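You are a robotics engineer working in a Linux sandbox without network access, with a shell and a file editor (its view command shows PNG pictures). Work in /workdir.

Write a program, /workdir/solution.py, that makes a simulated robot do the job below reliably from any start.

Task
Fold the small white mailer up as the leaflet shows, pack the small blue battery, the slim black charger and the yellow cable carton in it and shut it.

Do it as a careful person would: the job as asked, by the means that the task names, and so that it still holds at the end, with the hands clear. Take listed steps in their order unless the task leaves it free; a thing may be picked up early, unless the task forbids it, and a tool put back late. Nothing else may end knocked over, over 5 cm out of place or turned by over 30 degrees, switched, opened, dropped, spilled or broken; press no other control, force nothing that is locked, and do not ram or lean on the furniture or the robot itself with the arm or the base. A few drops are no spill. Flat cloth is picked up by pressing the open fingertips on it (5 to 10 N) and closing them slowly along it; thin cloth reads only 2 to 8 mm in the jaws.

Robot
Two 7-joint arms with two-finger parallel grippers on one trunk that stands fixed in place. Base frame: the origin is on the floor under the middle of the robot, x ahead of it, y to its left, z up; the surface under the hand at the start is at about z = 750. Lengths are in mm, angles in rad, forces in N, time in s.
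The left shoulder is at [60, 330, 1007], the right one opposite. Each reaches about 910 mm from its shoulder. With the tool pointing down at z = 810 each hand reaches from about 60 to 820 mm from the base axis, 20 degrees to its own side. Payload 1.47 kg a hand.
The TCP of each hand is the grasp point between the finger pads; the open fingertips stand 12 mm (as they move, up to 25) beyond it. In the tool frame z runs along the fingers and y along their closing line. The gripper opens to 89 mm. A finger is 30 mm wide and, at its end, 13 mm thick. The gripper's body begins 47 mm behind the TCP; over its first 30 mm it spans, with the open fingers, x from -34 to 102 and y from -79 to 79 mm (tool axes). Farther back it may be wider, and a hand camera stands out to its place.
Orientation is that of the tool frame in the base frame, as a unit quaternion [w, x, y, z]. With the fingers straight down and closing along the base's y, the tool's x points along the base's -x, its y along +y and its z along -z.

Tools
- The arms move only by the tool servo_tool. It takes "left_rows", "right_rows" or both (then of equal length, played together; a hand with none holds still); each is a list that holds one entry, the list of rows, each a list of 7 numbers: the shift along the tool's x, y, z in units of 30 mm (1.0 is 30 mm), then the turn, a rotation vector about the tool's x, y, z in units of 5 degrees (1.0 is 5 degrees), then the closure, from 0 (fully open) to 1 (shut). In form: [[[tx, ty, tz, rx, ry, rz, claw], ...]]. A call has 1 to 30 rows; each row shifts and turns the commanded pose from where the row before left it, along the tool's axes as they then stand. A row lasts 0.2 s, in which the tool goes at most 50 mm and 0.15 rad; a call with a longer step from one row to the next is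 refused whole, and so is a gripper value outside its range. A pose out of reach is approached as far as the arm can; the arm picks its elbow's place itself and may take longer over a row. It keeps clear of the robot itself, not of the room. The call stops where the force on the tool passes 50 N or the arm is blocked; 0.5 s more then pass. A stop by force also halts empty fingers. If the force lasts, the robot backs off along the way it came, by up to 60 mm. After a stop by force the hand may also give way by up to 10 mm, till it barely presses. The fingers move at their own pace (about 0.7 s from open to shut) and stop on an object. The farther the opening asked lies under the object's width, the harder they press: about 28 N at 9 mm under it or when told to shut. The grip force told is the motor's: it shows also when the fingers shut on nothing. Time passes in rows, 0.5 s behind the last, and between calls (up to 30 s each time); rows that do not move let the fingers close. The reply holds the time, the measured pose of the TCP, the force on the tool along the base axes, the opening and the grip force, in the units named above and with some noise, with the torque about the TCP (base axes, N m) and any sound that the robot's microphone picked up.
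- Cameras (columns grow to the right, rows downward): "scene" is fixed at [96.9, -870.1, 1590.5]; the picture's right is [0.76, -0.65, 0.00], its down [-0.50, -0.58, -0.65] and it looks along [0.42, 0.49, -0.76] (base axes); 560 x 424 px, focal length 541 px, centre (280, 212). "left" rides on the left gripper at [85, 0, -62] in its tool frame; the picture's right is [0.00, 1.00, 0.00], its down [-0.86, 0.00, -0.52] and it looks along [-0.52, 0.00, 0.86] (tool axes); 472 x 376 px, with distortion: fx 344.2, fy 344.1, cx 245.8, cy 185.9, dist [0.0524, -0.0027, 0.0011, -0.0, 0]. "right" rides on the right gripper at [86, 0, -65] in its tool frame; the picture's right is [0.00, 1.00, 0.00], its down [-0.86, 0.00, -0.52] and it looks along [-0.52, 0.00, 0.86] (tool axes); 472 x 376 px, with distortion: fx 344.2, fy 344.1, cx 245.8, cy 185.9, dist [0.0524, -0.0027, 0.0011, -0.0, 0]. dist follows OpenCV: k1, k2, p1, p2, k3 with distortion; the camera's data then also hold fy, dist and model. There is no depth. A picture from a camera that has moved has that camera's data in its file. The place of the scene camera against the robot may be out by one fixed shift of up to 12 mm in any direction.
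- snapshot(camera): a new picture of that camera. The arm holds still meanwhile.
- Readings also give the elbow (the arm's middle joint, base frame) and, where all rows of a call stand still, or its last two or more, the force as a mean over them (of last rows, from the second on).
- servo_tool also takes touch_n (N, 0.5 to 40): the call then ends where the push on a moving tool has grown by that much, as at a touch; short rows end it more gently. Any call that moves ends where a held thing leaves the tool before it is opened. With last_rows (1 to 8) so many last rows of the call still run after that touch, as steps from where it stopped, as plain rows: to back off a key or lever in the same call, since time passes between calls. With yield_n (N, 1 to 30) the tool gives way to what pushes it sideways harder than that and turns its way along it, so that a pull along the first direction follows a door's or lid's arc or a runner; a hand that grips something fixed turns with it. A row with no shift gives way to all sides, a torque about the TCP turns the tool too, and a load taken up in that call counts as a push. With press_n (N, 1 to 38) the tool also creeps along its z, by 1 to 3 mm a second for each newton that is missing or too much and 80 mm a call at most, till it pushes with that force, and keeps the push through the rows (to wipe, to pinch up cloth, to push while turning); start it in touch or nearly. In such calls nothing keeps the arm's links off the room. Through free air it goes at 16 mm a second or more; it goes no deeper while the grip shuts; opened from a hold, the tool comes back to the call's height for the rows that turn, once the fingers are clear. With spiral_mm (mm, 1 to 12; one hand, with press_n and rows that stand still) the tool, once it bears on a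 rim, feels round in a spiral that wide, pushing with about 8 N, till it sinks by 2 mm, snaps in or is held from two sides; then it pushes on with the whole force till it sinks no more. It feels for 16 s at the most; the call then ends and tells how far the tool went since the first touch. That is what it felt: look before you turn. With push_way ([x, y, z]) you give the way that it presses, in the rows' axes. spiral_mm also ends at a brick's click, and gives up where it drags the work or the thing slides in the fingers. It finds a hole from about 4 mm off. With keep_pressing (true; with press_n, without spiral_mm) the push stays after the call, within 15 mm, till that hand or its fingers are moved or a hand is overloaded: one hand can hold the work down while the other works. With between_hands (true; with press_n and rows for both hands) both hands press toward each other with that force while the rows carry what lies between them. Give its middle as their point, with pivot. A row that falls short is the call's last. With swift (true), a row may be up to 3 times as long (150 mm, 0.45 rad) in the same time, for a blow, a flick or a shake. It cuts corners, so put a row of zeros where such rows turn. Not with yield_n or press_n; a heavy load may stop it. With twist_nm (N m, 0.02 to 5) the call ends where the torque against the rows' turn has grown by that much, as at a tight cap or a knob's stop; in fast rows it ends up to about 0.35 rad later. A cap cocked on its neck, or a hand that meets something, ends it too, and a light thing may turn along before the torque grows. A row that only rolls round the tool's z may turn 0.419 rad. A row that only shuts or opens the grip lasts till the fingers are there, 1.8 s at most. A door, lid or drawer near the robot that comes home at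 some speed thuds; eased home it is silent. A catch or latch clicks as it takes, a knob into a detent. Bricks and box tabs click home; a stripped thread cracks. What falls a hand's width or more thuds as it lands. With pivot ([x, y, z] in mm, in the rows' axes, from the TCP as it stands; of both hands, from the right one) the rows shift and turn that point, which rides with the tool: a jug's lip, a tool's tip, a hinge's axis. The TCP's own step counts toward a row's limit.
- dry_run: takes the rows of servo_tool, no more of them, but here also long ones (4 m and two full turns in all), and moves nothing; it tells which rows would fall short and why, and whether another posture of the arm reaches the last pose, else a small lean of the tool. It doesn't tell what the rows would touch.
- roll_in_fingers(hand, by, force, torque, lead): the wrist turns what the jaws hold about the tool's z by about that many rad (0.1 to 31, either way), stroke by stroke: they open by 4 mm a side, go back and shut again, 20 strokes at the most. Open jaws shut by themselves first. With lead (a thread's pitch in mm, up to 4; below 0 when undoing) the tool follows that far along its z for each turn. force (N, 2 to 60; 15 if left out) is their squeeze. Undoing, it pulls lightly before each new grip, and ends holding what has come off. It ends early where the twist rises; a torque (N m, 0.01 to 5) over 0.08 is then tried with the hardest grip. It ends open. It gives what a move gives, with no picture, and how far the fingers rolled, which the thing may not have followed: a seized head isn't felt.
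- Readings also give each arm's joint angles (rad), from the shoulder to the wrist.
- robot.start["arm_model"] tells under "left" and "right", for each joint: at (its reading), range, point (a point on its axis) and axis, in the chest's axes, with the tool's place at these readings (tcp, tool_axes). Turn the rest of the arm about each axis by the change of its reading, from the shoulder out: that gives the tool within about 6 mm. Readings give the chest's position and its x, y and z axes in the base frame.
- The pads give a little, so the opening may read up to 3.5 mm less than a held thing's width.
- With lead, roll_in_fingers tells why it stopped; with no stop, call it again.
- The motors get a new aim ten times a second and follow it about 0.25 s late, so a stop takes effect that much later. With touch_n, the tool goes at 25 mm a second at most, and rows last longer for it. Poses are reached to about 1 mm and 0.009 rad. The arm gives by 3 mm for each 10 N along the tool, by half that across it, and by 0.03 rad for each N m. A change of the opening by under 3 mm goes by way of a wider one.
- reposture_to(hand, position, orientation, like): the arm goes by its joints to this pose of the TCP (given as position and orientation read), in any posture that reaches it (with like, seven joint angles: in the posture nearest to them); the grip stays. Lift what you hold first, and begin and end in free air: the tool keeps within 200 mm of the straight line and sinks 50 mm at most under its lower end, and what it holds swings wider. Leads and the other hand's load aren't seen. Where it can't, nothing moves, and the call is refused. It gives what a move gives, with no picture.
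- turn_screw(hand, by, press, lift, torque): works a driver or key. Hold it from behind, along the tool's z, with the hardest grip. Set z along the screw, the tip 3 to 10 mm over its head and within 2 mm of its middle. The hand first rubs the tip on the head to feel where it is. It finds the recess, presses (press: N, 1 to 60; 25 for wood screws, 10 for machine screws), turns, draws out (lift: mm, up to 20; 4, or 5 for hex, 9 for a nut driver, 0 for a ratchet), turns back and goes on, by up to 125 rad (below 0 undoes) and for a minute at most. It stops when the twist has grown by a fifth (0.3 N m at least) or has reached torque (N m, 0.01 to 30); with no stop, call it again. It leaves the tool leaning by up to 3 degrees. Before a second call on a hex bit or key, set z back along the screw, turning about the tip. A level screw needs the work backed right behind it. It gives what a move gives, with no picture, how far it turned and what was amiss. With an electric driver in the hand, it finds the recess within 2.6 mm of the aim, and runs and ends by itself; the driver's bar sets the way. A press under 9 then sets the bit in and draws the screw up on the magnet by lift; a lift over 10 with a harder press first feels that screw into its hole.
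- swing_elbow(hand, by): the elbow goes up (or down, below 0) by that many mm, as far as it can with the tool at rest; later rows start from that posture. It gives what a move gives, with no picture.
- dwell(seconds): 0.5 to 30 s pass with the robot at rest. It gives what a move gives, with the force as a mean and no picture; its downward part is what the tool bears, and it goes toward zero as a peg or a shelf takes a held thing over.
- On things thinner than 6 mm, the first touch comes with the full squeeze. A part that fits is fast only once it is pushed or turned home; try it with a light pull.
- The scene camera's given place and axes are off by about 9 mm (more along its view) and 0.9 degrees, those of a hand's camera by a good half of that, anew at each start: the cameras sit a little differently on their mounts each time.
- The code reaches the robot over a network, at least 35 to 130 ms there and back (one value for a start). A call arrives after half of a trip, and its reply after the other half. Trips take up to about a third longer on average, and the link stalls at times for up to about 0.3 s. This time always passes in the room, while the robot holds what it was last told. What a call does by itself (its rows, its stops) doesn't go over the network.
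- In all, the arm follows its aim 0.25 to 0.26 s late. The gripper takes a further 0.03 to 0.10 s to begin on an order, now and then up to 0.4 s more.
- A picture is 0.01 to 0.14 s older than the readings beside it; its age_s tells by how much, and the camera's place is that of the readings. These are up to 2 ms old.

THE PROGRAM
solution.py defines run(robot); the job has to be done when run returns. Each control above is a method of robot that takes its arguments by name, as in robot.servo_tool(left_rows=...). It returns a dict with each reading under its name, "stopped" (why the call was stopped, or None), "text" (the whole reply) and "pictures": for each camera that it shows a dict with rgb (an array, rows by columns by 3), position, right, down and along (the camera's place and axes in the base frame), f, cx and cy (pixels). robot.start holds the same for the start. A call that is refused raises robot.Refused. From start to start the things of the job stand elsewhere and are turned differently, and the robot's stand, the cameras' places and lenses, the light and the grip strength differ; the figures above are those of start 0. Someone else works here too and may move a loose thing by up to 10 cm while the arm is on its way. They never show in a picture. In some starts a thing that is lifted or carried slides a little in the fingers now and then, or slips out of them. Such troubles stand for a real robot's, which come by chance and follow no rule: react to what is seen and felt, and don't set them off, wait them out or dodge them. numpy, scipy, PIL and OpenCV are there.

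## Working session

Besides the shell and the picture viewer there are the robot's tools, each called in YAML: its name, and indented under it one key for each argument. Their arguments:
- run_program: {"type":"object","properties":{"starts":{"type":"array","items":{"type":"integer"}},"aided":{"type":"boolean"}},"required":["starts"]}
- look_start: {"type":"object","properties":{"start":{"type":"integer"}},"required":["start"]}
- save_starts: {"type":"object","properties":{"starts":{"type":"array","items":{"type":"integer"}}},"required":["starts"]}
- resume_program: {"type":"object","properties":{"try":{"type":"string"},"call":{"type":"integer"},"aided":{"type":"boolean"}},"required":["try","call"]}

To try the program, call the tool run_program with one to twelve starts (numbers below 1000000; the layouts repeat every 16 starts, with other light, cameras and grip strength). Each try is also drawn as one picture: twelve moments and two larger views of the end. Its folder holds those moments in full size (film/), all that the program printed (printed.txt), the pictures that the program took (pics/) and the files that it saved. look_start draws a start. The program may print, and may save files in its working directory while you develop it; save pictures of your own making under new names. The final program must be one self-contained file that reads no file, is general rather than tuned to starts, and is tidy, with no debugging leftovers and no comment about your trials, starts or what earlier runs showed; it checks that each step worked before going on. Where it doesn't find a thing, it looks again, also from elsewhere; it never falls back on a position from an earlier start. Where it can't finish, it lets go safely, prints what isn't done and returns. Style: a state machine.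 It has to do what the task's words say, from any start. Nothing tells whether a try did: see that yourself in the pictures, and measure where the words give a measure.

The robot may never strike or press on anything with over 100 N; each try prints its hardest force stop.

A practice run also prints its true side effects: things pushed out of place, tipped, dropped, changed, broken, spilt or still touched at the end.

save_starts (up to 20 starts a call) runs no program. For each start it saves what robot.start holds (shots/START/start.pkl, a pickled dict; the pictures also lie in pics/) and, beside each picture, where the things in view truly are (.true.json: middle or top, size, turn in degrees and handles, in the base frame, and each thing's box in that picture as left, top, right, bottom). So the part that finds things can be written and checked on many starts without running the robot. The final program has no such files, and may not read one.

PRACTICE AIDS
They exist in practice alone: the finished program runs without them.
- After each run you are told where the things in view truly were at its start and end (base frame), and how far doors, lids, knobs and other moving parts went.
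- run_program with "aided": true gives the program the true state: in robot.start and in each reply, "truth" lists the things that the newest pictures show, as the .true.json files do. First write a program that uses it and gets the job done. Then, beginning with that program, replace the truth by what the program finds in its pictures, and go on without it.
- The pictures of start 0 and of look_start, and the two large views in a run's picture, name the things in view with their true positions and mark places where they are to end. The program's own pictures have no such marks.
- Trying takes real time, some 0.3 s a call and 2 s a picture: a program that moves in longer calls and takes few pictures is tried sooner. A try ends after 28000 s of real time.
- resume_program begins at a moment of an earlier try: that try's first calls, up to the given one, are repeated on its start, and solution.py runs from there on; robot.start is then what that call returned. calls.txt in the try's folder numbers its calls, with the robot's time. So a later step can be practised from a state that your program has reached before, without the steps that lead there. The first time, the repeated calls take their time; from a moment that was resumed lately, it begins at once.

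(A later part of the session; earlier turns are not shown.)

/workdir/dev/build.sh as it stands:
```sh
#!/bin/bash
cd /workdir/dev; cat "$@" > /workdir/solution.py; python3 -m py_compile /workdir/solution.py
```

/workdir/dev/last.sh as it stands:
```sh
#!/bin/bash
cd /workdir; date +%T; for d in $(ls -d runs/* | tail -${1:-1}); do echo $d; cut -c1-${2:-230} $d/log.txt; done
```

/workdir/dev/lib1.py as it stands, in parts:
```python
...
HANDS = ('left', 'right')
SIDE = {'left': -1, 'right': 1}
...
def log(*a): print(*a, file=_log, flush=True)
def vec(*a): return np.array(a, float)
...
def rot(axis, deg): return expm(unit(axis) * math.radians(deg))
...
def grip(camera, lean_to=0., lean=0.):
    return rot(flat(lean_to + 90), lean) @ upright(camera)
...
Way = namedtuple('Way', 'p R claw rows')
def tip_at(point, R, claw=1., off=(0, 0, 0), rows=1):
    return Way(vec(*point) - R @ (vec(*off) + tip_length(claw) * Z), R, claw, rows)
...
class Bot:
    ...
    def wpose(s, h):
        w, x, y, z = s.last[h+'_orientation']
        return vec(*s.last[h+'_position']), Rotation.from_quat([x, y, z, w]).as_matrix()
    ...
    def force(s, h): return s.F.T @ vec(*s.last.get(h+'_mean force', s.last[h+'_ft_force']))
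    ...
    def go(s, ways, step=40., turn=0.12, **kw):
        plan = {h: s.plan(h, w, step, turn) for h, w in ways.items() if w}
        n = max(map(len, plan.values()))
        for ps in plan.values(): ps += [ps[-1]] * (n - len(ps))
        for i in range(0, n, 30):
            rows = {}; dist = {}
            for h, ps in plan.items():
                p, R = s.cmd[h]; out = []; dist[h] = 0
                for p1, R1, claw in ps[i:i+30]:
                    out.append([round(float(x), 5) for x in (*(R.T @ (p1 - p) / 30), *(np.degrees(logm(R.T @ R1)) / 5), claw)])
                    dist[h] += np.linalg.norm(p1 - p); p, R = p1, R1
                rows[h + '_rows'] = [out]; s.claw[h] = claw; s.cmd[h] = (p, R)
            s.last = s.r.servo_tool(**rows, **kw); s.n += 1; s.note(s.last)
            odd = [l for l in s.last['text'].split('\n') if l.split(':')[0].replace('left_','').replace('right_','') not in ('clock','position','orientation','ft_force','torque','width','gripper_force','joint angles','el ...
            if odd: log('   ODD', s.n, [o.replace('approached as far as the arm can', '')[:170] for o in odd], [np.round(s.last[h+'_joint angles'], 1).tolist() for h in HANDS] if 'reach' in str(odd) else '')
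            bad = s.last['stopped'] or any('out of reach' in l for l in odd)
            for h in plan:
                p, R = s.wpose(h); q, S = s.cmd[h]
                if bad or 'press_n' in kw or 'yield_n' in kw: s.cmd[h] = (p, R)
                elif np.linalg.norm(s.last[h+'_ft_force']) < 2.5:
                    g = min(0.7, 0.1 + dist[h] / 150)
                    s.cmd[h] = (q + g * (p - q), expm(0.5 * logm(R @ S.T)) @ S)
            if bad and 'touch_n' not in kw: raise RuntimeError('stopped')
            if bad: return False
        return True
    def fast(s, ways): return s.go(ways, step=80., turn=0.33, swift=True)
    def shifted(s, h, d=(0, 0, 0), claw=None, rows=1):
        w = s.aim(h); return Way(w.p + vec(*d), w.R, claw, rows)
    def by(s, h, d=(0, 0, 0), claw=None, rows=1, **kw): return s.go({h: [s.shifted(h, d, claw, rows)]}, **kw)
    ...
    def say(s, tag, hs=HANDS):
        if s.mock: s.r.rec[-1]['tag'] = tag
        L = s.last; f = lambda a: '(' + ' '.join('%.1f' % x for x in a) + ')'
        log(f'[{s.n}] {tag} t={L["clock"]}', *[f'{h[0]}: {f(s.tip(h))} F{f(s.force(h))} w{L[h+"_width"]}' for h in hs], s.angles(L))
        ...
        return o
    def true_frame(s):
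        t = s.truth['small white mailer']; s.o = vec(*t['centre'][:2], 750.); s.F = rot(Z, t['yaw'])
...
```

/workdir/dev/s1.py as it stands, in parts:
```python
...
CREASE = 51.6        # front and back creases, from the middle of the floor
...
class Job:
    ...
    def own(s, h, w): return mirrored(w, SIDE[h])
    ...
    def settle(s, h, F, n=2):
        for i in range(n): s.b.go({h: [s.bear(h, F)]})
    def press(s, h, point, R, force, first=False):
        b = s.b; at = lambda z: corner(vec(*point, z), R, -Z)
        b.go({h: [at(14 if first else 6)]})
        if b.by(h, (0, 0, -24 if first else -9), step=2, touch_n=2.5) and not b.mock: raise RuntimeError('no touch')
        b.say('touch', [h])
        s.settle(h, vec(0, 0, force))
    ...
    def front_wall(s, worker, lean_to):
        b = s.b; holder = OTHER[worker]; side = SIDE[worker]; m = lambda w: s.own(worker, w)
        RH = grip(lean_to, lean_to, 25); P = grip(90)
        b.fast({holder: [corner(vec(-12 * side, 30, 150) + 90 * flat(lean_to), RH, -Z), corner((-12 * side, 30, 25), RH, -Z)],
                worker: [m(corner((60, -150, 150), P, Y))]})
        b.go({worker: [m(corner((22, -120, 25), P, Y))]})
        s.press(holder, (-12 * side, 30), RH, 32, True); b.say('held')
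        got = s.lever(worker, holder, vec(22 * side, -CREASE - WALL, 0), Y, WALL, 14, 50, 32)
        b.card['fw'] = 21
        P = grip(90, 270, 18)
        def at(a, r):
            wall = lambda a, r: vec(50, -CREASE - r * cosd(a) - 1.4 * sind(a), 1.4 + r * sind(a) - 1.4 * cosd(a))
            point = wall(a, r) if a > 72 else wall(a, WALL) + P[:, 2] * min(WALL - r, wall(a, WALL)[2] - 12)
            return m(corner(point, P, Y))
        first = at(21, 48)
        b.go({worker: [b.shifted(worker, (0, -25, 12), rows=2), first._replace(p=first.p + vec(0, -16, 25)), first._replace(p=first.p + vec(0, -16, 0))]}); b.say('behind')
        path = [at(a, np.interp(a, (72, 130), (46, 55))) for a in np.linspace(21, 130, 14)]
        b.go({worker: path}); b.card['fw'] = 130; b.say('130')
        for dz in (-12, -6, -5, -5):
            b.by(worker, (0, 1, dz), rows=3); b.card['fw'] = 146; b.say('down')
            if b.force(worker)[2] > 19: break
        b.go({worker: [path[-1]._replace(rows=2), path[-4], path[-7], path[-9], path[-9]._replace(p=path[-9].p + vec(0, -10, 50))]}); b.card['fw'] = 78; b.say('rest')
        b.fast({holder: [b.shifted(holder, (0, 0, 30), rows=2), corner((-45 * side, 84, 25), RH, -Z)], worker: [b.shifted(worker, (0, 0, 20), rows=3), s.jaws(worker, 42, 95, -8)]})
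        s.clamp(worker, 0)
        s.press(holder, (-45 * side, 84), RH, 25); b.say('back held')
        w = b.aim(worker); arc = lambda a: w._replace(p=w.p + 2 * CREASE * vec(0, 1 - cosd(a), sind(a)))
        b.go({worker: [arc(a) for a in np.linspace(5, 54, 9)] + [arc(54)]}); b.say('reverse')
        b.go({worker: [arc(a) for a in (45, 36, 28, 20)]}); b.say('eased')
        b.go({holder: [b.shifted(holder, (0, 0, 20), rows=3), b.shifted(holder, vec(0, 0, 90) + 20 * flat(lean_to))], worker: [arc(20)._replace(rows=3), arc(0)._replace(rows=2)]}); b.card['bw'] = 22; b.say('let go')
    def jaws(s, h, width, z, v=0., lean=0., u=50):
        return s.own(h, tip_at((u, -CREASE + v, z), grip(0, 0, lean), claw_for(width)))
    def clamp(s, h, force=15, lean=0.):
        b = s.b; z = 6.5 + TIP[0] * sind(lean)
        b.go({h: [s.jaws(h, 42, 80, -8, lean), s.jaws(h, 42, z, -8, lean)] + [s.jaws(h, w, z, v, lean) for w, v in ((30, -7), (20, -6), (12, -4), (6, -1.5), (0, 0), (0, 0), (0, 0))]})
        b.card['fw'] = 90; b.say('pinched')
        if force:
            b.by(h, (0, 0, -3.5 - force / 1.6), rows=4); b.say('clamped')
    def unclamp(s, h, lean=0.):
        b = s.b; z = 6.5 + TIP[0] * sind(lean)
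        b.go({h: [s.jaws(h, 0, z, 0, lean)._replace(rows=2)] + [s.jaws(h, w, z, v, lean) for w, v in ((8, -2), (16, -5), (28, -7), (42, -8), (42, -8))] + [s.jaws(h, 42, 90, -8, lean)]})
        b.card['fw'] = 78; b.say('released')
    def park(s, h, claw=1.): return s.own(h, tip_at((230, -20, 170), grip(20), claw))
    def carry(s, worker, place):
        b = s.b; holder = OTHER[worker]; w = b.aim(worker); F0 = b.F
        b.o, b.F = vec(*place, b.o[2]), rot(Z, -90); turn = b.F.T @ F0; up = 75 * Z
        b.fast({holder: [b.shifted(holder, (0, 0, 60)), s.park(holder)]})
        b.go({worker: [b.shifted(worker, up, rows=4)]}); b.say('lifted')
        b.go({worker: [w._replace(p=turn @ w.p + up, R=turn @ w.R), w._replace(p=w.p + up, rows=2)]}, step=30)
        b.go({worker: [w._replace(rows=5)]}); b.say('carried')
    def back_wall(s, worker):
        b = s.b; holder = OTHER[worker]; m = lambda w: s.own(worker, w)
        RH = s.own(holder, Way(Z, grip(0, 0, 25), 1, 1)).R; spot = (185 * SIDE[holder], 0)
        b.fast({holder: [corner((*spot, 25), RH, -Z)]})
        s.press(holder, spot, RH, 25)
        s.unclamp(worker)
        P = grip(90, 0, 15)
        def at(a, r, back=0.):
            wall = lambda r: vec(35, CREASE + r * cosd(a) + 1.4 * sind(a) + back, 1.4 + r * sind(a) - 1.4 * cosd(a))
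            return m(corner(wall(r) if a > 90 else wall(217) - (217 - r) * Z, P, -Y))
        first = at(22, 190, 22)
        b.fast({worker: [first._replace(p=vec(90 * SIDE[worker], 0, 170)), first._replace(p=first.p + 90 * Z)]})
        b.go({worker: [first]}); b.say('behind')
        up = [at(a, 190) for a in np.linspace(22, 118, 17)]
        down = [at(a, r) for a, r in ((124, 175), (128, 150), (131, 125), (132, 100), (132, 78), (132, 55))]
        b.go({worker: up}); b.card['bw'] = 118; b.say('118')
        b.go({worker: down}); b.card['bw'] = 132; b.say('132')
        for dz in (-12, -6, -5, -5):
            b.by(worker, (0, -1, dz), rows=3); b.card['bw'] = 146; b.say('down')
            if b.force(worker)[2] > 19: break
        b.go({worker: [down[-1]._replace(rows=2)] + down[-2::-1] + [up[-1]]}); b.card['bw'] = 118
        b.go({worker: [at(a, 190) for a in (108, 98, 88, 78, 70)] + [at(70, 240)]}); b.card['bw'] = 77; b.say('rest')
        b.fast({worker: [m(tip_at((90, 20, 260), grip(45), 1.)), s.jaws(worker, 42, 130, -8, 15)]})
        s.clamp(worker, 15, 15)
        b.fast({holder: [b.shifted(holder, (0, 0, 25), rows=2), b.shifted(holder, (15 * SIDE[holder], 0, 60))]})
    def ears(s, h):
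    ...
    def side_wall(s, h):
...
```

```bash
cd /workdir/dev; sed -i 's/s.jaws(worker, 42, 130, -8, 15)/s.jaws(worker, 42, 130, -8, 7)/; s/s.clamp(worker, 15, 15)/s.clamp(worker, 15, 7)/' s1.py
cat > r1.py <<'E'
def run(robot):
    j = Job(robot); b = j.b; W, A = 'right', 'left'
    try:
        j.front_wall(W, 110)
        j.carry(W, (395, 20))
        j.back_wall(W)
        j.ears(A)
        j.unclamp(W, 7); b.fast({W: [j.park(W)]})
        b.fast({A: [b.shifted(A, (0, 0, 80)), j.jaws(A, 42, 110, -8, 7)]}); j.clamp(A, 15, 7)
        j.ears(W); j.side_wall(W)
    except RuntimeError as e: log('ABORT', e)
E
sed -i 's/(-12 \* side, 30/(-8 * side, 24/g' s1.py
./build.sh lib1.py s1.py r1.py; time python3 mock.py 2>&1 | cut -c1-170 | awk 'NF>3 || NR<3'
```

```text
1  t3   
2  t5 hh33  
4 touch t7 hh27   l:base/pad-1 l:table/pad2
5  t8 hh28   l:table/pad-11 l:base/pad-6 l:base/back-3 l:table/back-1
6 held t9 hh34   l:table/pad-24 l:table/back-14 l:base/back-8 l:base/pad-6
7  t10 hh26   r:fw/pad3 r:table/pad4
8  t11 hh25   r:table/pad-0 r:fw/pad2
9  t12 hh26   r:table/pad2 r:fw/pad3
10 push t13 hh26   l:table/pad-37 l:table/back-27 l:base/back-7 l:base/pad-6 l:l/cam-3 l:base/heel-3
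11 up 3 t14 hh27   r:fw/pad0 r:table/pad3
12 up 10 t15 hh29  
13 up 19 t17 hh31  
14 up 30 t18 hh32  
15 up 40 t19 hh31  
16 up 50 t20 hh28   l:table/pad-37 l:table/back-27 l:base/back-7 l:base/pad-6 l:l/cam-3 l:base/heel-3
17 behind t22 hh41   r:table/pad4
18 130 t25 hh19   l:table/pad-37 l:table/back-27 l:base/back-7 l:base/pad-6 l:l/cam-3 l:base/heel-3
19 down t27 hh15   l:table/pad-37 l:table/back-27 l:base/back-7 l:base/pad-6 l:l/cam-3 l:base/heel-3
20 down t28 hh13   r:fw/pad-0
21 down t29 hh11   r:fw/pad-4 r:fw/back4
22 down t30 hh10   r:fw/pad-4 r:fw/back-0 r:base/pad5
23 rest t32 hh14   l:table/pad-37 l:table/back-27 l:base/back-7 l:base/pad-6 r:fw/pad-4 l:l/cam-3
24  t34    l:table/pad-22 l:table/back-12 l:base/back-8 l:base/pad-6
25 pinched t37    r:fw/back-3 r:fw/pad-3 r:fw/link-2 r:fw/heel-1 r:base/pad4
27 touch t39    l:bw/pad-1 l:table/pad2
28  t40    l:table/pad-10 l:bw/pad-5 l:bw/back-2 l:table/back0 l:base/pad3
29 back held t41    l:table/pad-22 l:table/back-12 l:bw/back-8 l:bw/pad-5 l:base/pad4
30 reverse t44    r:fw/back-6 r:fw/pad-5 r:fw/heel-1 r:fw/link0
31 eased t45    r:fw/back-8 r:fw/pad-4
32 let go t47    l:table/pad-15 r:fw/back-8 l:bw/back-7 l:bw/pad-5 l:table/back-5 r:fw/pad-4
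36 carried t53    r:fw/pad-1 r:fw/back-1 r:fw/heel0 r:fw/link1 r:base/pad4
39 touch t56    l:liw/pad-0 l:table/pad2
40  t57    l:table/pad-9 l:liw/pad-6 l:liw/back-2 l:lwt/pad0 l:table/back1
41  t58    l:table/pad-21 l:table/back-11 l:liw/back-7 l:liw/pad-6 l:lwt/pad0
42 released t60    l:table/pad-21 l:table/back-11 l:liw/back-7 l:liw/pad-6 r:fw/back-3 r:fw/pad-3
43  t63    l:table/pad-21 l:table/back-11 l:liw/back-7 l:liw/pad-6 l:lwt/pad3
45 118 t68    l:table/pad-21 l:table/back-11 l:liw/back-7 l:liw/pad-6 r:tf/pad0 l:lwt/pad3
46 132 t70    l:table/pad-21 l:table/back-11 l:liw/back-7 l:liw/pad-6 r:l/pad-6 r:tf/pad-5
47 down t71    l:table/pad-21 l:table/back-11 l:liw/back-7 l:liw/pad-6 r:bw/pad0 l:lwt/pad3
48 down t72    r:bw/pad-3
49 down t73    r:bw/pad-5 r:bw/back1
50 down t75    r:bw/pad-5 r:bw/back-3
51  t77    l:table/pad-21 l:table/back-11 l:liw/back-7 l:liw/pad-6 r:tf/pad-5 r:l/pad-4
52 rest t79    l:table/pad-21 l:table/back-11 l:liw/back-7 l:liw/pad-6 l:lwt/pad3
54 pinched t83    l:table/pad-21 l:table/back-11 l:liw/back-7 l:liw/pad-6 r:fw/pad-3 r:fw/back-3
55 clamped t85    r:table/pad-6 r:base/pad-5 r:fw/body-2 r:fw/back-1 r:fw/pad-1 r:fw/heel-0
56  t86    l:table/pad-9 l:liw/pad-6 l:liw/back-1 l:lwt/pad1 l:table/back1
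58 behind t88    l:llw/xbox1
59 ear 48 t90    r:table/pad-6 r:base/pad-5 l:lbe/back-5 l:lbe/pad-4 r:fw/body-2 r:fw/back-1
60 ear 96 t91    r:table/pad-6 r:base/pad-5 r:fw/body-2 l:lbe/pad-2 l:llw/body-1 r:fw/back-1
61 ear 152 t93 hh48   r:table/pad-6 r:base/pad-5 l:fw/body-4 l:lfe/body-3 r:fw/body-2 r:fw/back-1
62 rest t95    r:table/pad-6 r:base/pad-5 l:lfe/body-2 r:fw/body-2 r:fw/back-1 r:fw/pad-1
65 ear 48 t99    r:table/pad-6 r:base/pad-5 r:fw/body-2 r:fw/back-1 r:fw/pad-1 r:base/back-0
66 ear 96 t101    r:table/pad-6 r:base/pad-5 r:fw/body-2 r:fw/back-1 r:fw/pad-1 l:lfe/pad-0
67 ear 152 t102    r:table/pad-6 r:base/pad-5 r:fw/body-2 r:fw/back-1 r:fw/pad-1 r:base/back-0
68 rest t104    r:table/pad-6 r:base/pad-5 r:fw/body-2 r:fw/back-1 r:fw/pad-1 r:base/back-0
69 released t107    r:fw/back-3 r:fw/pad-3 r:base/pad-3 r:fw/heel-2 r:fw/link-2 r:table/pad0
72 pinched t112    l:fw/pad-3 l:fw/back-3 l:fw/heel-2 l:fw/link-2 l:base/pad4
73 clamped t113    l:table/pad-6 l:base/pad-5 l:fw/body-2 l:fw/back-1 l:fw/pad-1 l:fw/heel-0
75 behind t115    r:rlw/xbox1
76 ear 48 t117    l:table/pad-6 l:base/pad-5 r:rbe/back-5 r:rbe/pad-4 l:fw/body-2 l:fw/back-1
77 ear 96 t118    l:table/pad-6 l:base/pad-5 l:fw/body-2 r:rbe/pad-2 l:fw/back-1 l:fw/pad-1
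78 ear 152 t120 hh48   l:table/pad-6 l:base/pad-5 r:fw/body-4 r:rfe/body-3 l:fw/body-2 l:fw/back-1
79 rest t123    l:table/pad-6 l:base/pad-5 l:fw/body-2 r:rfe/body-2 l:fw/back-1 l:fw/pad-1
82 ear 48 t126    l:table/pad-6 l:base/pad-5 l:fw/body-2 l:fw/back-1 l:fw/pad-1 l:fw/heel-0
83 ear 96 t128    l:table/pad-6 l:base/pad-5 l:fw/body-2 l:fw/back-1 l:fw/pad-1 l:fw/heel-0
84 ear 152 t129    l:table/pad-6 l:base/pad-5 l:fw/body-2 l:fw/back-1 l:fw/pad-1 l:fw/heel-0
85 rest t131    l:table/pad-6 l:base/pad-5 l:fw/body-2 l:fw/back-1 l:fw/pad-1 l:fw/heel-0
87  t135    r:riw/pad3 r:table/pad4
88  t136    r:table/pad-0 r:riw/pad3
89  t137    r:table/pad2 r:riw/pad3
90 push t138    r:riw/pad0 r:table/pad2
91 up 4 t139    r:riw/pad2 r:table/pad5
92 up 11 t140   
93 up 22 t142   
94 up 33 t143   
95 up 45 t144   
96 up 50 t145    l:table/pad-6 l:base/pad-5 l:fw/body-2 l:fw/back-1 l:fw/pad-1 l:fw/heel-0
99 upright t151 hh57 rj7=-156   l:table/pad-6 l:base/pad-5 r:riw/heel-4 r:riw/link-4 l:fw/body-2 l:fw/back-1
100 over t153 hh14 rj7=-154   l:table/pad-6 l:base/pad-5 l:fw/body-2 l:fw/back-1 l:fw/pad-1 l:fw/heel-0
101 opened t155 hh14 rj7=-155   l:table/pad-6 l:base/pad-5 l:fw/body-2 l:fw/back-1 l:fw/pad-1 l:fw/heel-0
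102 down t156 hh23 rj7=-159   l:table/pad-6 l:base/pad-5 r:riw/pad-3 l:fw/body-2 l:fw/back-1 l:fw/pad-1
103 squeezed t159 hh18 rj7=-156   r:riw/back-8 r:rfe/back-7 l:table/pad-6 r:riw/pad-6 r:rfe/pad-6 l:base/pad-5
104 opened t161 hh18 rj7=-141   r:rfe/back-3 r:rfe/pad-3 r:rbe/pad1 r:riw/back2 r:riw/pad2 r:row/back2
105 clear t162 hh20 rj7=-141  
real	1m23.749s
user	1m20.038s
sys	0m0.296s
```

run_program:
  starts: [8]
  aided: true

```text
start 8: the program ran to its end; ended at 109 s after 67 calls; force stops 1, the hardest at 50 N; side effects: spares mailer is still touched; picture: runs/028_start8/film.png
truly, at the start (base frame, mm): small white mailer middle [484.0, 35.0, 751.0], turned -89.0 degrees; small blue battery middle [651.0, 280.0, 759.0], turned -34.0 degrees; small white mailer inside top [488.0, 35.0, 753.0], turned -89.0 degrees; slim black charger middle [575.0, -246.0, 758.0], turned 107.0 degrees; yellow cable carton middle [587.0, -321.0, 758.0], turned -111.0 degrees; small white mailer left front ear middle [401.0, 141.0, 751.0], turned to -0.0 degrees (shut 90.0, open 0.0); small white mailer left outer wall middle [482.0, 155.0, 751.0], turned to -0.0 degrees (shut 90.0, open 0.0); small white mailer left wall top middle [482.0, 190.0, 751.0], turned to -0.0 degrees (shut 90.0, open 0.0); small white mailer left inner wall middle [481.0, 224.0, 751.0], turned to 0.0 degrees (shut 90.0, open 0.0); small white mailer front wall middle [401.0, 34.0, 751.0], turned to 0.0 degrees (shut 90.0, open 0.0); small white mailer left back ear middle [564.0, 143.0, 751.0], turned to 0.0 degrees (shut 90.0, open 0.0); small white mailer right inner wall middle [486.0, -154.0, 751.0], turned to 0.0 degrees (shut 90.0, open 0.0); small white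 mailer right wall top middle [485.0, -120.0, 751.0], turned to -0.0 degrees (shut 90.0, open 0.0); small white mailer back wall middle [567.0, 36.0, 751.0], turned to -0.0 degrees (shut 90.0, open 0.0); small white mailer right front ear middle [403.0, -74.0, 751.0], turned to -0.0 degrees (shut 90.0, open 0.0); small white mailer right outer wall middle [485.0, -85.0, 751.0], turned to -0.0 degrees (shut 90.0, open 0.0)
truly, at the end (base frame, mm): small white mailer middle [350.0, 24.0, 751.0], turned -104.0 degrees; small blue battery middle [651.0, 280.0, 759.0], turned -34.0 degrees; small white mailer inside top [354.0, 23.0, 753.0], turned -104.0 degrees; slim black charger middle [575.0, -246.0, 758.0], turned 107.0 degrees; yellow cable carton middle [587.0, -321.0, 758.0], turned -111.0 degrees; small white mailer left front ear middle [315.0, 143.0, 780.0], turned to -12.0 degrees (shut 90.0, open 0.0); small white mailer right outer wall middle [322.0, -92.0, 752.0], turned to 0.1 degrees (shut 90.0, open 0.0); small white mailer right back ear middle [398.0, -98.0, 770.0], turned to 0.0 degrees (shut 90.0, open 0.0); small white mailer back wall middle [424.0, 6.0, 771.0], turned to 38.9 degrees (shut 90.0, open 0.0); small white mailer front wall middle [295.0, 37.0, 782.0], turned to 80.1 degrees (shut 90.0, open 0.0); small white mailer right front ear middle [265.0, -66.0, 780.0], turned to -11.9 degrees (shut 90.0, open 0.0); small white mailer left wall top middle [386.0, 175.0, 752.0], turned to -0.2 degrees (shut 90.0, open 0.0); small white mailer left inner wall middle [394.0, 208.0, 752.0], turned to 0.2 degrees (shut 90.0, open 0.0); small white mailer left outer wall middle [378.0, 141.0, 752.0], turned to 0.1 degrees (shut 90.0, open 0.0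); small white mailer right wall top middle [314.0, -126.0, 752.0], turned to -0.0 degrees (shut 90.0, open 0.0); small white mailer right inner wall middle [306.0, -159.0, 752.0], turned to -0.0 degrees (shut 90.0, open 0.0)
truly, parts that move: small white mailer left front ear turns from 90 (shut) to 0 (open) degrees: -0 at the start, -31 to -0 on the way, -12 at the end; small white mailer left outer wall turns from 90 (shut) to 0 (open) degrees: -0 at the start, -1.3 to 1.3 on the way, 0.1 at the end; small white mailer left wall top turns from 90 (shut) to 0 (open) degrees: -0 at the start, -0.3 to 0.3 on the way, -0.2 at the end; small white mailer left inner wall turns from 90 (shut) to 0 (open) degrees: 0 at the start, 0 to 1.1 on the way, 0.2 at the end; small white mailer front wall turns from 90 (shut) to 0 (open) degrees: 0 at the start, 0 to 148.2 on the way, 80.1 at the end; small white mailer left back ear turns from 90 (shut) to 0 (open) degrees: 0 at the start, 0 to 152.6 on the way, 77.4 at the end; small white mailer right inner wall turns from 90 (shut) to 0 (open) degrees: 0 at the start, 0 to 0 on the way, -0 at the end; small white mailer right wall top turns from 90 (shut) to 0 (open) degrees: -0 at the start, -0 to -0 on the way, -0 at the end
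```

```bash
cd /workdir; dev/last.sh 1 210
```

```text
09:50:50
runs/028_start8
[4] touch t=7.7 l: (-5.8 11.0 9.3) F(-0.1 -0.6 0.0) w0.0  M=[0. 0. 1.] y-89 t0
[6] held t=9.6 l: (-5.6 11.5 8.4) F(-1.1 -4.6 27.2) w0.0 r: (18.6 -137.2 25.1) F(-0.7 0.1 -0.2) w0.0  M=[0. 0. 1.] y-89 t0
[10] push t=13.8 l: (-5.5 12.0 8.5) F(-5.1 -8.8 27.7) w0.0 r: (22.2 -130.8 0.4) F(-0.0 -0.1 -0.2) w0.0  M=[0. 0. 1.] y-89 t0
[11] push t=14.8 l: (-5.5 12.0 8.3) F(-0.6 -1.9 27.6) w0.0 r: (21.9 -129.3 0.5) F(0.3 -4.0 1.4) w0.0  M=[0. 0. 1.] y-89 t0
[12] push t=15.8 l: (-5.6 11.8 8.1) F(1.6 3.5 26.2) w0.0 r: (21.7 -129.3 0.1) F(1.8 -7.1 3.9) w0.0  M=[0. 0. 1.] y-89 t0
[13] push t=16.8 l: (-5.7 11.8 8.0) F(-0.2 2.7 30.9) w0.0 r: (21.8 -129.2 0.3) F(2.4 -12.6 2.9) w0.0  M=[0. 0. 1.] y-89 t0
[14] up 2 t=18.0 l: (-5.7 11.9 8.0) F(-0.7 2.7 30.0) w0.0 r: (22.0 -129.2 2.0) F(2.8 -13.9 -0.1) w0.0 fw=1 M=[0. 0. 1.] y-89 t0
[15] up 7 t=19.2 l: (-5.7 12.0 8.0) F(-0.4 1.8 29.9) w0.0 r: (21.9 -128.5 8.1) F(2.0 -12.8 -1.0) w0.0 fw=7 M=[0. 0. 1.] y-89 t0
[16] up 17 t=20.4 l: (-5.7 12.1 8.0) F(-0.3 2.3 30.8) w0.0 r: (22.2 -126.3 18.1) F(2.1 -13.8 -0.3) w0.0 fw=16 M=[ 1. -0.  1.] y-89 t0
[17] up 29 t=21.5 l: (-5.6 12.2 8.0) F(0.6 3.7 29.1) w0.0 r: (22.3 -121.2 30.8) F(3.5 -15.3 3.8) w0.0 fw=29 M=[1. 1. 1.] y-89 t0
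[18] up 42 t=22.7 l: (-5.7 12.3 8.0) F(-0.6 2.9 29.8) w0.0 r: (22.1 -113.0 42.5) F(6.3 -12.9 5.7) w0.0 fw=42 M=[1. 1. 1.] y-89 t0
[19] up 54 t=23.9 l: (-5.6 12.3 8.0) F(-0.1 3.9 30.0) w0.0 r: (22.3 -103.5 51.1) F(5.2 -12.9 12.1) w0.0 fw=54 M=[0. 1. 1.] y-89 t0
[20] behind t=25.9 l: (-5.6 12.4 8.0) F(-1.3 3.5 30.8) w0.0 r: (49.5 -137.9 7.1) F(0.6 0.5 0.2) w0.0 fw=23 M=[0. 1. 1.] y-89 t0
[21] 130 t=29.2 l: (-5.6 12.4 8.0) F(0.3 3.7 29.8) w0.0 r: (50.3 -30.4 41.4) F(1.4 -3.3 1.1) w0.0 fw=129 M=[0. 1. 1.] y-89 t0
[22] down t=30.4 l: (-5.6 12.3 8.0) F(-0.5 2.3 29.9) w0.0 r: (49.6 -28.1 33.3) F(0.2 -0.9 7.3) w0.0 fw=137 rfe=-3 lfe=-3 M=[0. 1. 1.] y-89 t0
[23] down t=31.6 l: (-5.6 12.3 8.0) F(-0.0 3.4 28.8) w0.0 r: (48.9 -27.1 29.0) F(1.2 -1.7 10.0) w0.0 fw=141 rfe=-12 lfe=-12 M=[0. 1. 1.] y-89 t0
[24] down t=32.8 l: (-5.6 12.3 8.0) F(-0.6 3.3 29.4) w0.0 r: (49.0 -25.4 26.2) F(2.0 -1.7 13.2) w0.0 fw=145 rfe=-21 lfe=-21 M=[0. 1. 1.] y-89 t0
[25] down t=34.0 l: (-5.6 12.3 8.0) F(0.7 2.4 29.2) w0.0 r: (48.7 -23.6 23.0) F(2.4 -1.9 16.4) w0.0 fw=148 rfe=-31 lfe=-31 M=[0. 1. 1.] y-89 t0
[26] rest t=36.0 l: (-5.6 12.3 8.0) F(-0.1 3.3 29.5) w0.0 r: (51.0 -102.0 87.0) F(0.4 0.3 -0.5) w0.0 fw=82 rfe=-12 lfe=-12 M=[0. 1. 1.] y-89 t0
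[28] pinched t=40.8 l: (-35.3 74.5 48.9) F(0.2 0.1 0.0) w0.0 r: (49.2 -49.7 5.9) F(-0.2 0.2 0.0) w2.9 fw=90 rfe=-12 M=[-1.  2.  2.] y-89 t0
[30] touch t=43.7 l: (-41.1 75.0 9.0) F(-0.4 0.0 1.2) w0.0 fw=90 rfe=-12 M=[-1.  2.  2.] y-89 t0
[32] back held t=45.6 l: (-40.9 75.6 8.6) F(-0.8 -3.9 22.3) w0.0 r: (49.1 -49.3 6.2) F(-1.0 2.4 0.7) w2.9 fw=89 rfe=-12 M=[-1.  2.  2.] y-89 t0
[33] reverse t=48.2 l: (-40.8 75.7 8.8) F(0.9 -4.8 22.6) w0.0 r: (49.1 -8.1 88.7) F(-0.8 0.9 -7.2) w2.9 fw=37 bw=53 rfe=-12 low=1 lfe=-12 M=[-2. 23. 43.] y-89 t53
[34] eased t=49.6 l: (-41.0 75.6 8.7) F(-0.2 -3.4 22.8) w0.0 r: (49.1 -42.0 45.1) F(-0.5 3.0 -2.2) w2.9 fw=67 bw=22 rfe=-12 row=1 low=1 lfe=-12 M=[-1.  6. 21.] y-89 t22
[35] let go t=52.0 l: (-50.9 88.5 83.5) F(0.0 0.3 0.2) w0.0 r: (48.7 -48.7 8.2) F(0.2 -0.1 1.1) w2.9 fw=89 rfe=-12 row=1 bw=19 M=[-2.  3.  3.] y-89 t1
[37] lifted t=55.9 l: (-229.7 -16.5 169.6) F(-0.2 -0.2 -0.4) w0.0 r: (34.4 41.3 80.6) F(0.5 0.1 -0.2) w2.9 fw=63 rfe=-12 row=1 lfe=-12 bw=19 low=1 M=[-17.  87.  53.] y-89 t27
[39] carried t=59.2 l: (-229.6 -16.6 169.6) F(-0.4 0.8 -0.2) w0.0 r: (49.4 -49.2 7.9) F(0.4 -0.1 0.8) w2.9 fw=89 rfe=-12 row=1 bw=19 lfe=-12 low=1 M=[-1.  2.  3.] y-90 t1
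[42] touch t=64.0 l: (-172.6 -0.3 9.8) F(-0.1 -0.4 1.4) w0.0 fw=89 rfe=-12 lfe=-12 bw=18 M=[-1.  2.  2.] y-90 t0
[45] released t=68.5 l: (-172.9 -5.2 9.1) F(-0.2 1.9 6.4) w0.0 r: (52.6 -60.1 90.5) F(0.1 -0.0 -0.1) w41.7 lfe=-12 fw=80 rfe=-12 bw=18 M=[-1.  0.  2.] y-90 t0
[47] behind t=72.3 l: (-172.9 -6.0 9.1) F(-0.5 0.3 7.4) w0.0 r: (34.6 289.2 55.9) F(-0.1 0.2 -0.1) w0.1 lfe=-12 fw=80 bw=18 M=[-1.  0.  2.] y-90 t0
[48] 118 t=76.3 l: (-172.5 -7.0 9.0) F(0.8 -2.0 7.6) w0.0 r: (34.7 -22.2 168.2) F(0.4 1.1 0.4) w0.1 tf=2 lfe=-12 l=9 bw=106 fw=80 M=[ -1. -19.   2.] y-95 t0
[49] 132 t=78.1 l: (-173.0 -6.7 9.3) F(-0.1 -0.6 9.3) w0.0 r: (35.9 30.2 40.3) F(-0.5 1.7 0.7) w0.1 bw=108 l=2 lfe=-12 M=[ -1. -21.   1.] y-96 t0
[50] down t=79.3 l: (-173.0 -6.8 9.0) F(-0.1 -1.0 8.4) w0.0 r: (34.6 31.3 31.8) F(0.2 2.6 1.6) w0.1 bw=108 l=2 lfe=-12 M=[ -1. -23.   1.] y-96 t0
[51] down t=80.5 l: (-172.9 -6.9 9.0) F(-0.2 -1.0 8.6) w0.0 r: (35.7 30.9 26.2) F(-0.6 1.7 2.2) w0.1 bw=108 l=2 lfe=-12 M=[ -1. -25.   1.] y-97 t0
[52] down t=81.7 l: (-172.9 -6.9 9.0) F(0.1 -1.5 8.2) w0.0 r: (35.9 30.1 21.6) F(0.1 0.5 1.3) w0.1 bw=108 l=2 lfe=-12 M=[ -2. -27.   1.] y-98 t0
[53] down t=82.8 l: (-173.0 -6.9 9.0) F(-0.1 -1.2 7.5) w0.0 r: (36.4 28.9 17.2) F(1.0 1.0 0.5) w0.1 bw=108 l=3 lfe=-12 M=[ -2. -29.   1.] y-98 t0
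[55] rest t=87.9 l: (-172.7 -7.0 9.0) F(0.2 -0.0 8.7) w0.0 r: (34.7 141.1 226.9) F(0.1 -0.2 0.3) w0.1 lfe=-12 tf=1 l=1 fw=80 bw=53 M=[ -4. -47.   1.] y-104 t0
[57] pinched t=93.3 l: (-172.7 -7.0 9.0) F(0.1 -1.2 8.5) w0.0 r: (48.3 -50.1 9.9) F(0.1 0.1 0.1) w0.1 bw=53 fw=80 rfe=-12 lfe=-12 M=[ -4. -47.   1.] y-104 t0
[58] clamped t=94.7 l: (-172.7 -7.0 9.1) F(0.3 -0.4 8.6) w0.0 r: (49.1 -49.7 4.2) F(5.0 -5.6 20.8) w0.1 bw=53 fw=80 rfe=-12 lfe=-12 M=[ -4. -46.   1.] y-104 t0
[61] behind t=98.1 l: (-121.0 82.8 15.3) F(-0.1 0.1 -0.9) w0.0 r: (48.8 -49.3 4.2) F(3.5 -5.9 20.5) w0.1 bw=53 fw=80 rfe=-12 M=[ -4. -46.   1.] y-104 t0
[62] ear 48 t=99.7 l: (-121.2 34.8 17.1) F(-1.9 -0.1 -0.6) w0.0 r: (48.7 -49.2 4.2) F(4.7 -5.5 20.1) w0.1 lbe=35 bw=59 fw=80 rfe=-12 M=[ -4. -46.   1.] y-104 t0
[63] ear 96 t=102.1 l: (-95.0 13.3 17.4) F(-2.0 -0.3 0.4) w0.0 r: (48.4 -49.0 4.2) F(3.9 -5.1 20.6) w0.1 lbe=88 bw=55 fw=80 rfe=-12 lfe=-12 M=[ -5. -46.   1.] y-104 t0
[64] ear 152 t=103.9 l: (-60.2 19.2 16.4) F(-0.6 -0.1 0.0) w0.0 r: (48.2 -48.7 4.2) F(4.4 -5.1 20.2) w0.1 lbe=153 bw=37 fw=80 rfe=-12 lfe=-12 M=[ -5. -45.   1.] y-104 t0
[65] rest t=106.4 l: (-152.8 40.4 27.1) F(-0.3 -0.5 -0.6) w0.0 r: (48.0 -48.6 4.2) F(4.5 -3.4 18.5) w0.1 bw=39 fw=80 rfe=-12 lbe=77 M=[ -5. -45.   1.] y-104 t0
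   ODD 67 ['stopped in row 3 (right hand): the force on the tool passed its limit at 50 N (the readings are from after the stop); the commanded pose is now the measured one'] 
ABORT stopped
```

```bash
cd /workdir; sed -n 40,47p runs/028_start8/calls.txt | cut -c1-700; head -c 1500 runs/028_start8/printed.txt
```

```text
40 61.4 s servo_tool
41 62.4 s servo_tool
42 64.0 s servo_tool
43 65.0 s servo_tool
44 66.0 s servo_tool
45 68.5 s servo_tool
46 71.1 s servo_tool
47 72.3 s servo_tool
```

View /workdir/runs/028_start8/film.png

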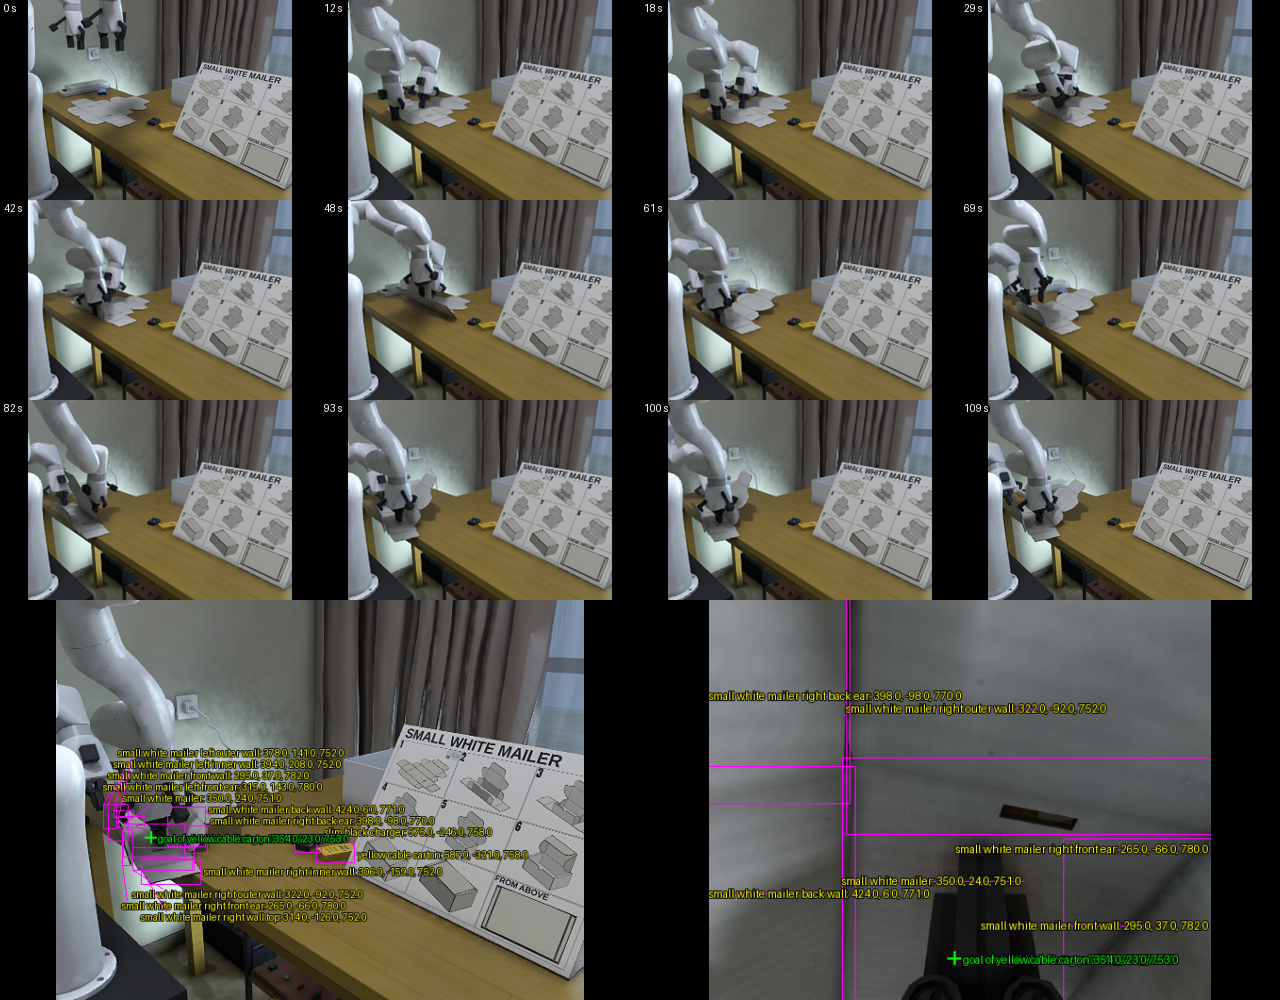

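```bash
cd /workdir/dev; python3 - <<'E'
s=open('lib1.py').read()
s=s.replace("            bad = s.last['stopped'] or","            if getattr(s, 'verbose', 0): s.say('.', list(plan))\n            bad = s.last['stopped'] or")
s=s.replace("    def true_frame(s):","    def frame(s, x, y, yaw=-90): s.o = vec(x, y, 750.); s.F = rot(Z, yaw)\n    def true_frame(s):")
open('lib1.py','w').write(s)
s=open('s1.py').read()
s=s.replace("RH = s.own(holder, Way(Z, grip(0, 0, 25), 1, 1)).R; spot = (185 * SIDE[holder], 0)","RH = s.own(holder, Way(Z, grip(0, 0, 25), 1, 1)).R; spot = (170 * SIDE[holder], 0)")
s=s.replace("s.press(holder, spot, RH, 25)\n        s.unclamp","b.verbose = 1; s.press(holder, spot, RH, 28); s.settle(holder, 28 * Z); b.verbose = 0\n        s.unclamp")
s=s.replace("wall = lambda r: vec(35, CREASE","wall = lambda r: vec(-10, CREASE")
open('s1.py','w').write(s)
E
cat > r1.py <<'E'
def run(robot):
    j = Job(robot); b = j.b; W, A = 'right', 'left'
    try:
        b.frame(395, 20)
        j.back_wall(W)
        j.ears(A)
        j.unclamp(W, 7); b.fast({W: [j.park(W)]})
        b.fast({A: [b.shifted(A, (0, 0, 80)), j.jaws(A, 42, 110, -8, 7)]}); j.clamp(A, 15, 7)
        j.ears(W); j.side_wall(W)
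    except RuntimeError as e: log('ABORT', e)
E
./build.sh lib1.py s1.py r1.py
```

```text
(no output)
```

resume_program:
  try: "028_start8"
  call: 39
  aided: true

```text
start 8: the program ran to its end; ended at 62 s after 4 calls; force stops 1, the hardest at 52 N; side effects: spares mailer front is still touched; spares mailer left inner is still touched; picture: runs/029_start8/film.png
truly, at the start (base frame, mm): small white mailer middle [484.0, 35.0, 751.0], turned -89.0 degrees; small blue battery middle [651.0, 280.0, 759.0], turned -34.0 degrees; small white mailer inside top [488.0, 35.0, 753.0], turned -89.0 degrees; slim black charger middle [575.0, -246.0, 758.0], turned 107.0 degrees; yellow cable carton middle [587.0, -321.0, 758.0], turned -111.0 degrees; small white mailer left front ear middle [401.0, 141.0, 751.0], turned to -0.0 degrees (shut 90.0, open 0.0); small white mailer left outer wall middle [482.0, 155.0, 751.0], turned to -0.0 degrees (shut 90.0, open 0.0); small white mailer left wall top middle [482.0, 190.0, 751.0], turned to -0.0 degrees (shut 90.0, open 0.0); small white mailer left inner wall middle [481.0, 224.0, 751.0], turned to 0.0 degrees (shut 90.0, open 0.0); small white mailer front wall middle [401.0, 34.0, 751.0], turned to 0.0 degrees (shut 90.0, open 0.0); small white mailer left back ear middle [564.0, 143.0, 751.0], turned to 0.0 degrees (shut 90.0, open 0.0); small white mailer right inner wall middle [486.0, -154.0, 751.0], turned to 0.0 degrees (shut 90.0, open 0.0); small white mailer right wall top middle [485.0, -120.0, 751.0], turned to -0.0 degrees (shut 90.0, open 0.0); small white mailer back wall middle [567.0, 36.0, 751.0], turned to -0.0 degrees (shut 90.0, open 0.0); small white mailer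 right front ear middle [403.0, -74.0, 751.0], turned to -0.0 degrees (shut 90.0, open 0.0); small white mailer right outer wall middle [485.0, -85.0, 751.0], turned to -0.0 degrees (shut 90.0, open 0.0)
truly, at the end (base frame, mm): small white mailer middle [396.0, 19.0, 753.0], turned -90.0 degrees; small blue battery middle [651.0, 280.0, 759.0], turned -34.0 degrees; small white mailer inside top [400.0, 19.0, 754.0], turned -90.0 degrees; slim black charger middle [575.0, -246.0, 758.0], turned 107.0 degrees; yellow cable carton middle [587.0, -321.0, 758.0], turned -111.0 degrees; small white mailer left wall top middle [397.0, 173.0, 751.0], turned to 0.3 degrees (shut 90.0, open 0.0); small white mailer left inner wall middle [397.0, 207.0, 751.0], turned to 0.5 degrees (shut 90.0, open 0.0); small white mailer front wall middle [345.0, 19.0, 784.0], turned to 90.0 degrees (shut 90.0, open 0.0); small white mailer left outer wall middle [397.0, 139.0, 752.0], turned to -0.6 degrees (shut 90.0, open 0.0); small white mailer right front ear middle [340.0, -88.0, 783.0], turned to -11.0 degrees (shut 90.0, open 0.0); small white mailer left front ear middle [341.0, 126.0, 782.0], turned to -11.0 degrees (shut 90.0, open 0.0); small white mailer right outer wall middle [396.0, -101.0, 753.0], turned to 0.6 degrees (shut 90.0, open 0.0); small white mailer left back ear middle [477.0, 126.0, 762.0], turned to 0.1 degrees (shut 90.0, open 0.0); small white mailer right wall top middle [396.0, -136.0, 754.0], turned to 0.0 degrees (shut 90.0, open 0.0); small white mailer back wall middle [478.0, 18.0, 762.0], turned to 17.8 degrees (shut 90.0, open 0.0); small white mailer right back ear middle [476.0, -89.0, 762.0], turned to 0.1 degrees (shut 90.0, open 0.0)
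truly, parts that move: small white mailer left front ear turns from 90 (shut) to 0 (open) degrees: -0 at the start, -29.1 to -0 on the way, -11 at the end; small white mailer left outer wall turns from 90 (shut) to 0 (open) degrees: -0 at the start, -0.6 to 1.4 on the way, -0.6 at the end; small white mailer left wall top turns from 90 (shut) to 0 (open) degrees: -0 at the start, -0 to 0.3 on the way, 0.3 at the end; small white mailer left inner wall turns from 90 (shut) to 0 (open) degrees: 0 at the start, 0 to 0.5 on the way, 0.5 at the end; small white mailer front wall turns from 90 (shut) to 0 (open) degrees: 0 at the start, 0 to 147.8 on the way, 90 at the end; small white mailer left back ear turns from 90 (shut) to 0 (open) degrees: 0 at the start, 0 to 0.1 on the way, 0.1 at the end; small white mailer right inner wall turns from 90 (shut) to 0 (open) degrees: 0 at the start, 0 to 0 on the way, 0 at the end; small white mailer right wall top turns from 90 (shut) to 0 (open) degrees: -0 at the start, -0 to -0 on the way, 0 at the end
```

```bash
cd /workdir; dev/last.sh 1 210
```

```text
09:56:20
runs/029_start8
[2] . t=59.5 l: (-157.9 -1.4 13.1) F(0.0 0.4 -0.2) w0.0 fw=89 rfe=-11 lfe=-11 bw=18 M=[1. 2. 2.] y-90 t1
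[3] . t=61.1 l: (-157.2 -1.3 9.4) F(1.0 -0.3 2.3) w0.0 fw=90 rfe=-11 lfe=-11 bw=18 M=[1. 1. 2.] y-90 t0
[3] touch t=61.1 l: (-157.2 -1.3 9.4) F(1.0 -0.3 2.3) w0.0 fw=90 rfe=-11 lfe=-11 bw=18 M=[1. 1. 2.] y-90 t0
   ODD 4 ['stopped in row 2 (left hand): the force on the tool passed its limit at 52 N (the readings are from after the stop); the commanded pose is now the measured one'] 
[4] . t=62.4 l: (-157.8 -0.2 9.0) F(-1.8 -1.4 6.1) w0.0 fw=90 rfe=-11 lfe=-11 bw=18 M=[1. 1. 3.] y-90 t0
ABORT stopped
```

```bash
cd /workdir/dev; cat > e12.py <<'E'
def run(robot):
    b = Bot(robot); b.o = vec(0, 0, 750.); data = []
    def rec(k):
        L = b.last
        for h in HANDS: data.append(dict(k=k, h=h, q=L[h+'_joint angles'], cmd=b.cmd[h], pose=b.wpose(h), F=b.force(h), T=L[h+'_torque']))
        b.say(str(k))
    S = [(((385, 250), grip(90, 90, 25)), ((385, -250), grip(0))),
         (((385, 60), grip(0)), ((480, -150), grip(270, 270, 25))),
         (((620, 150), grip(0, 180, 20)), ((500, -20), grip(0))),
         (((520, 100), grip(0, 0, 25)), ((680, -60), grip(270)))]
    try:
        for k, s in enumerate(S):
            at = lambda z: {h: [tip_at((*p, z + 15 * abs(R[2, 0])), R)] for h, (p, R) in zip(HANDS, s)}
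            b.fast(at(90)); b.go(at(9))
            for h in HANDS: b.by(h, (0, 0, -14), step=2, touch_n=2.5)
            rec(k)
            for d in ((0, 0, -3), (0, 0, -3), (1.5, 0, 0), (-3, 0, 0), (1.5, 1.5, 0), (0, -3, 0), (0, 1.5, -1.5), (0, 0, 4.5)):
                b.go({h: [b.shifted(h, d), b.shifted(h, d, rows=2)] for h in HANDS}); rec(k)
            b.go({h: [b.shifted(h, (0, 0, 10)), b.shifted(h, (0, 0, 90))] for h in HANDS})
    except RuntimeError: log('abort')
    pickle.dump((data, robot.start['arm_model']), open('data.pkl', 'wb'))
E
./build.sh lib1.py e12.py
```

```text
(no output)
```

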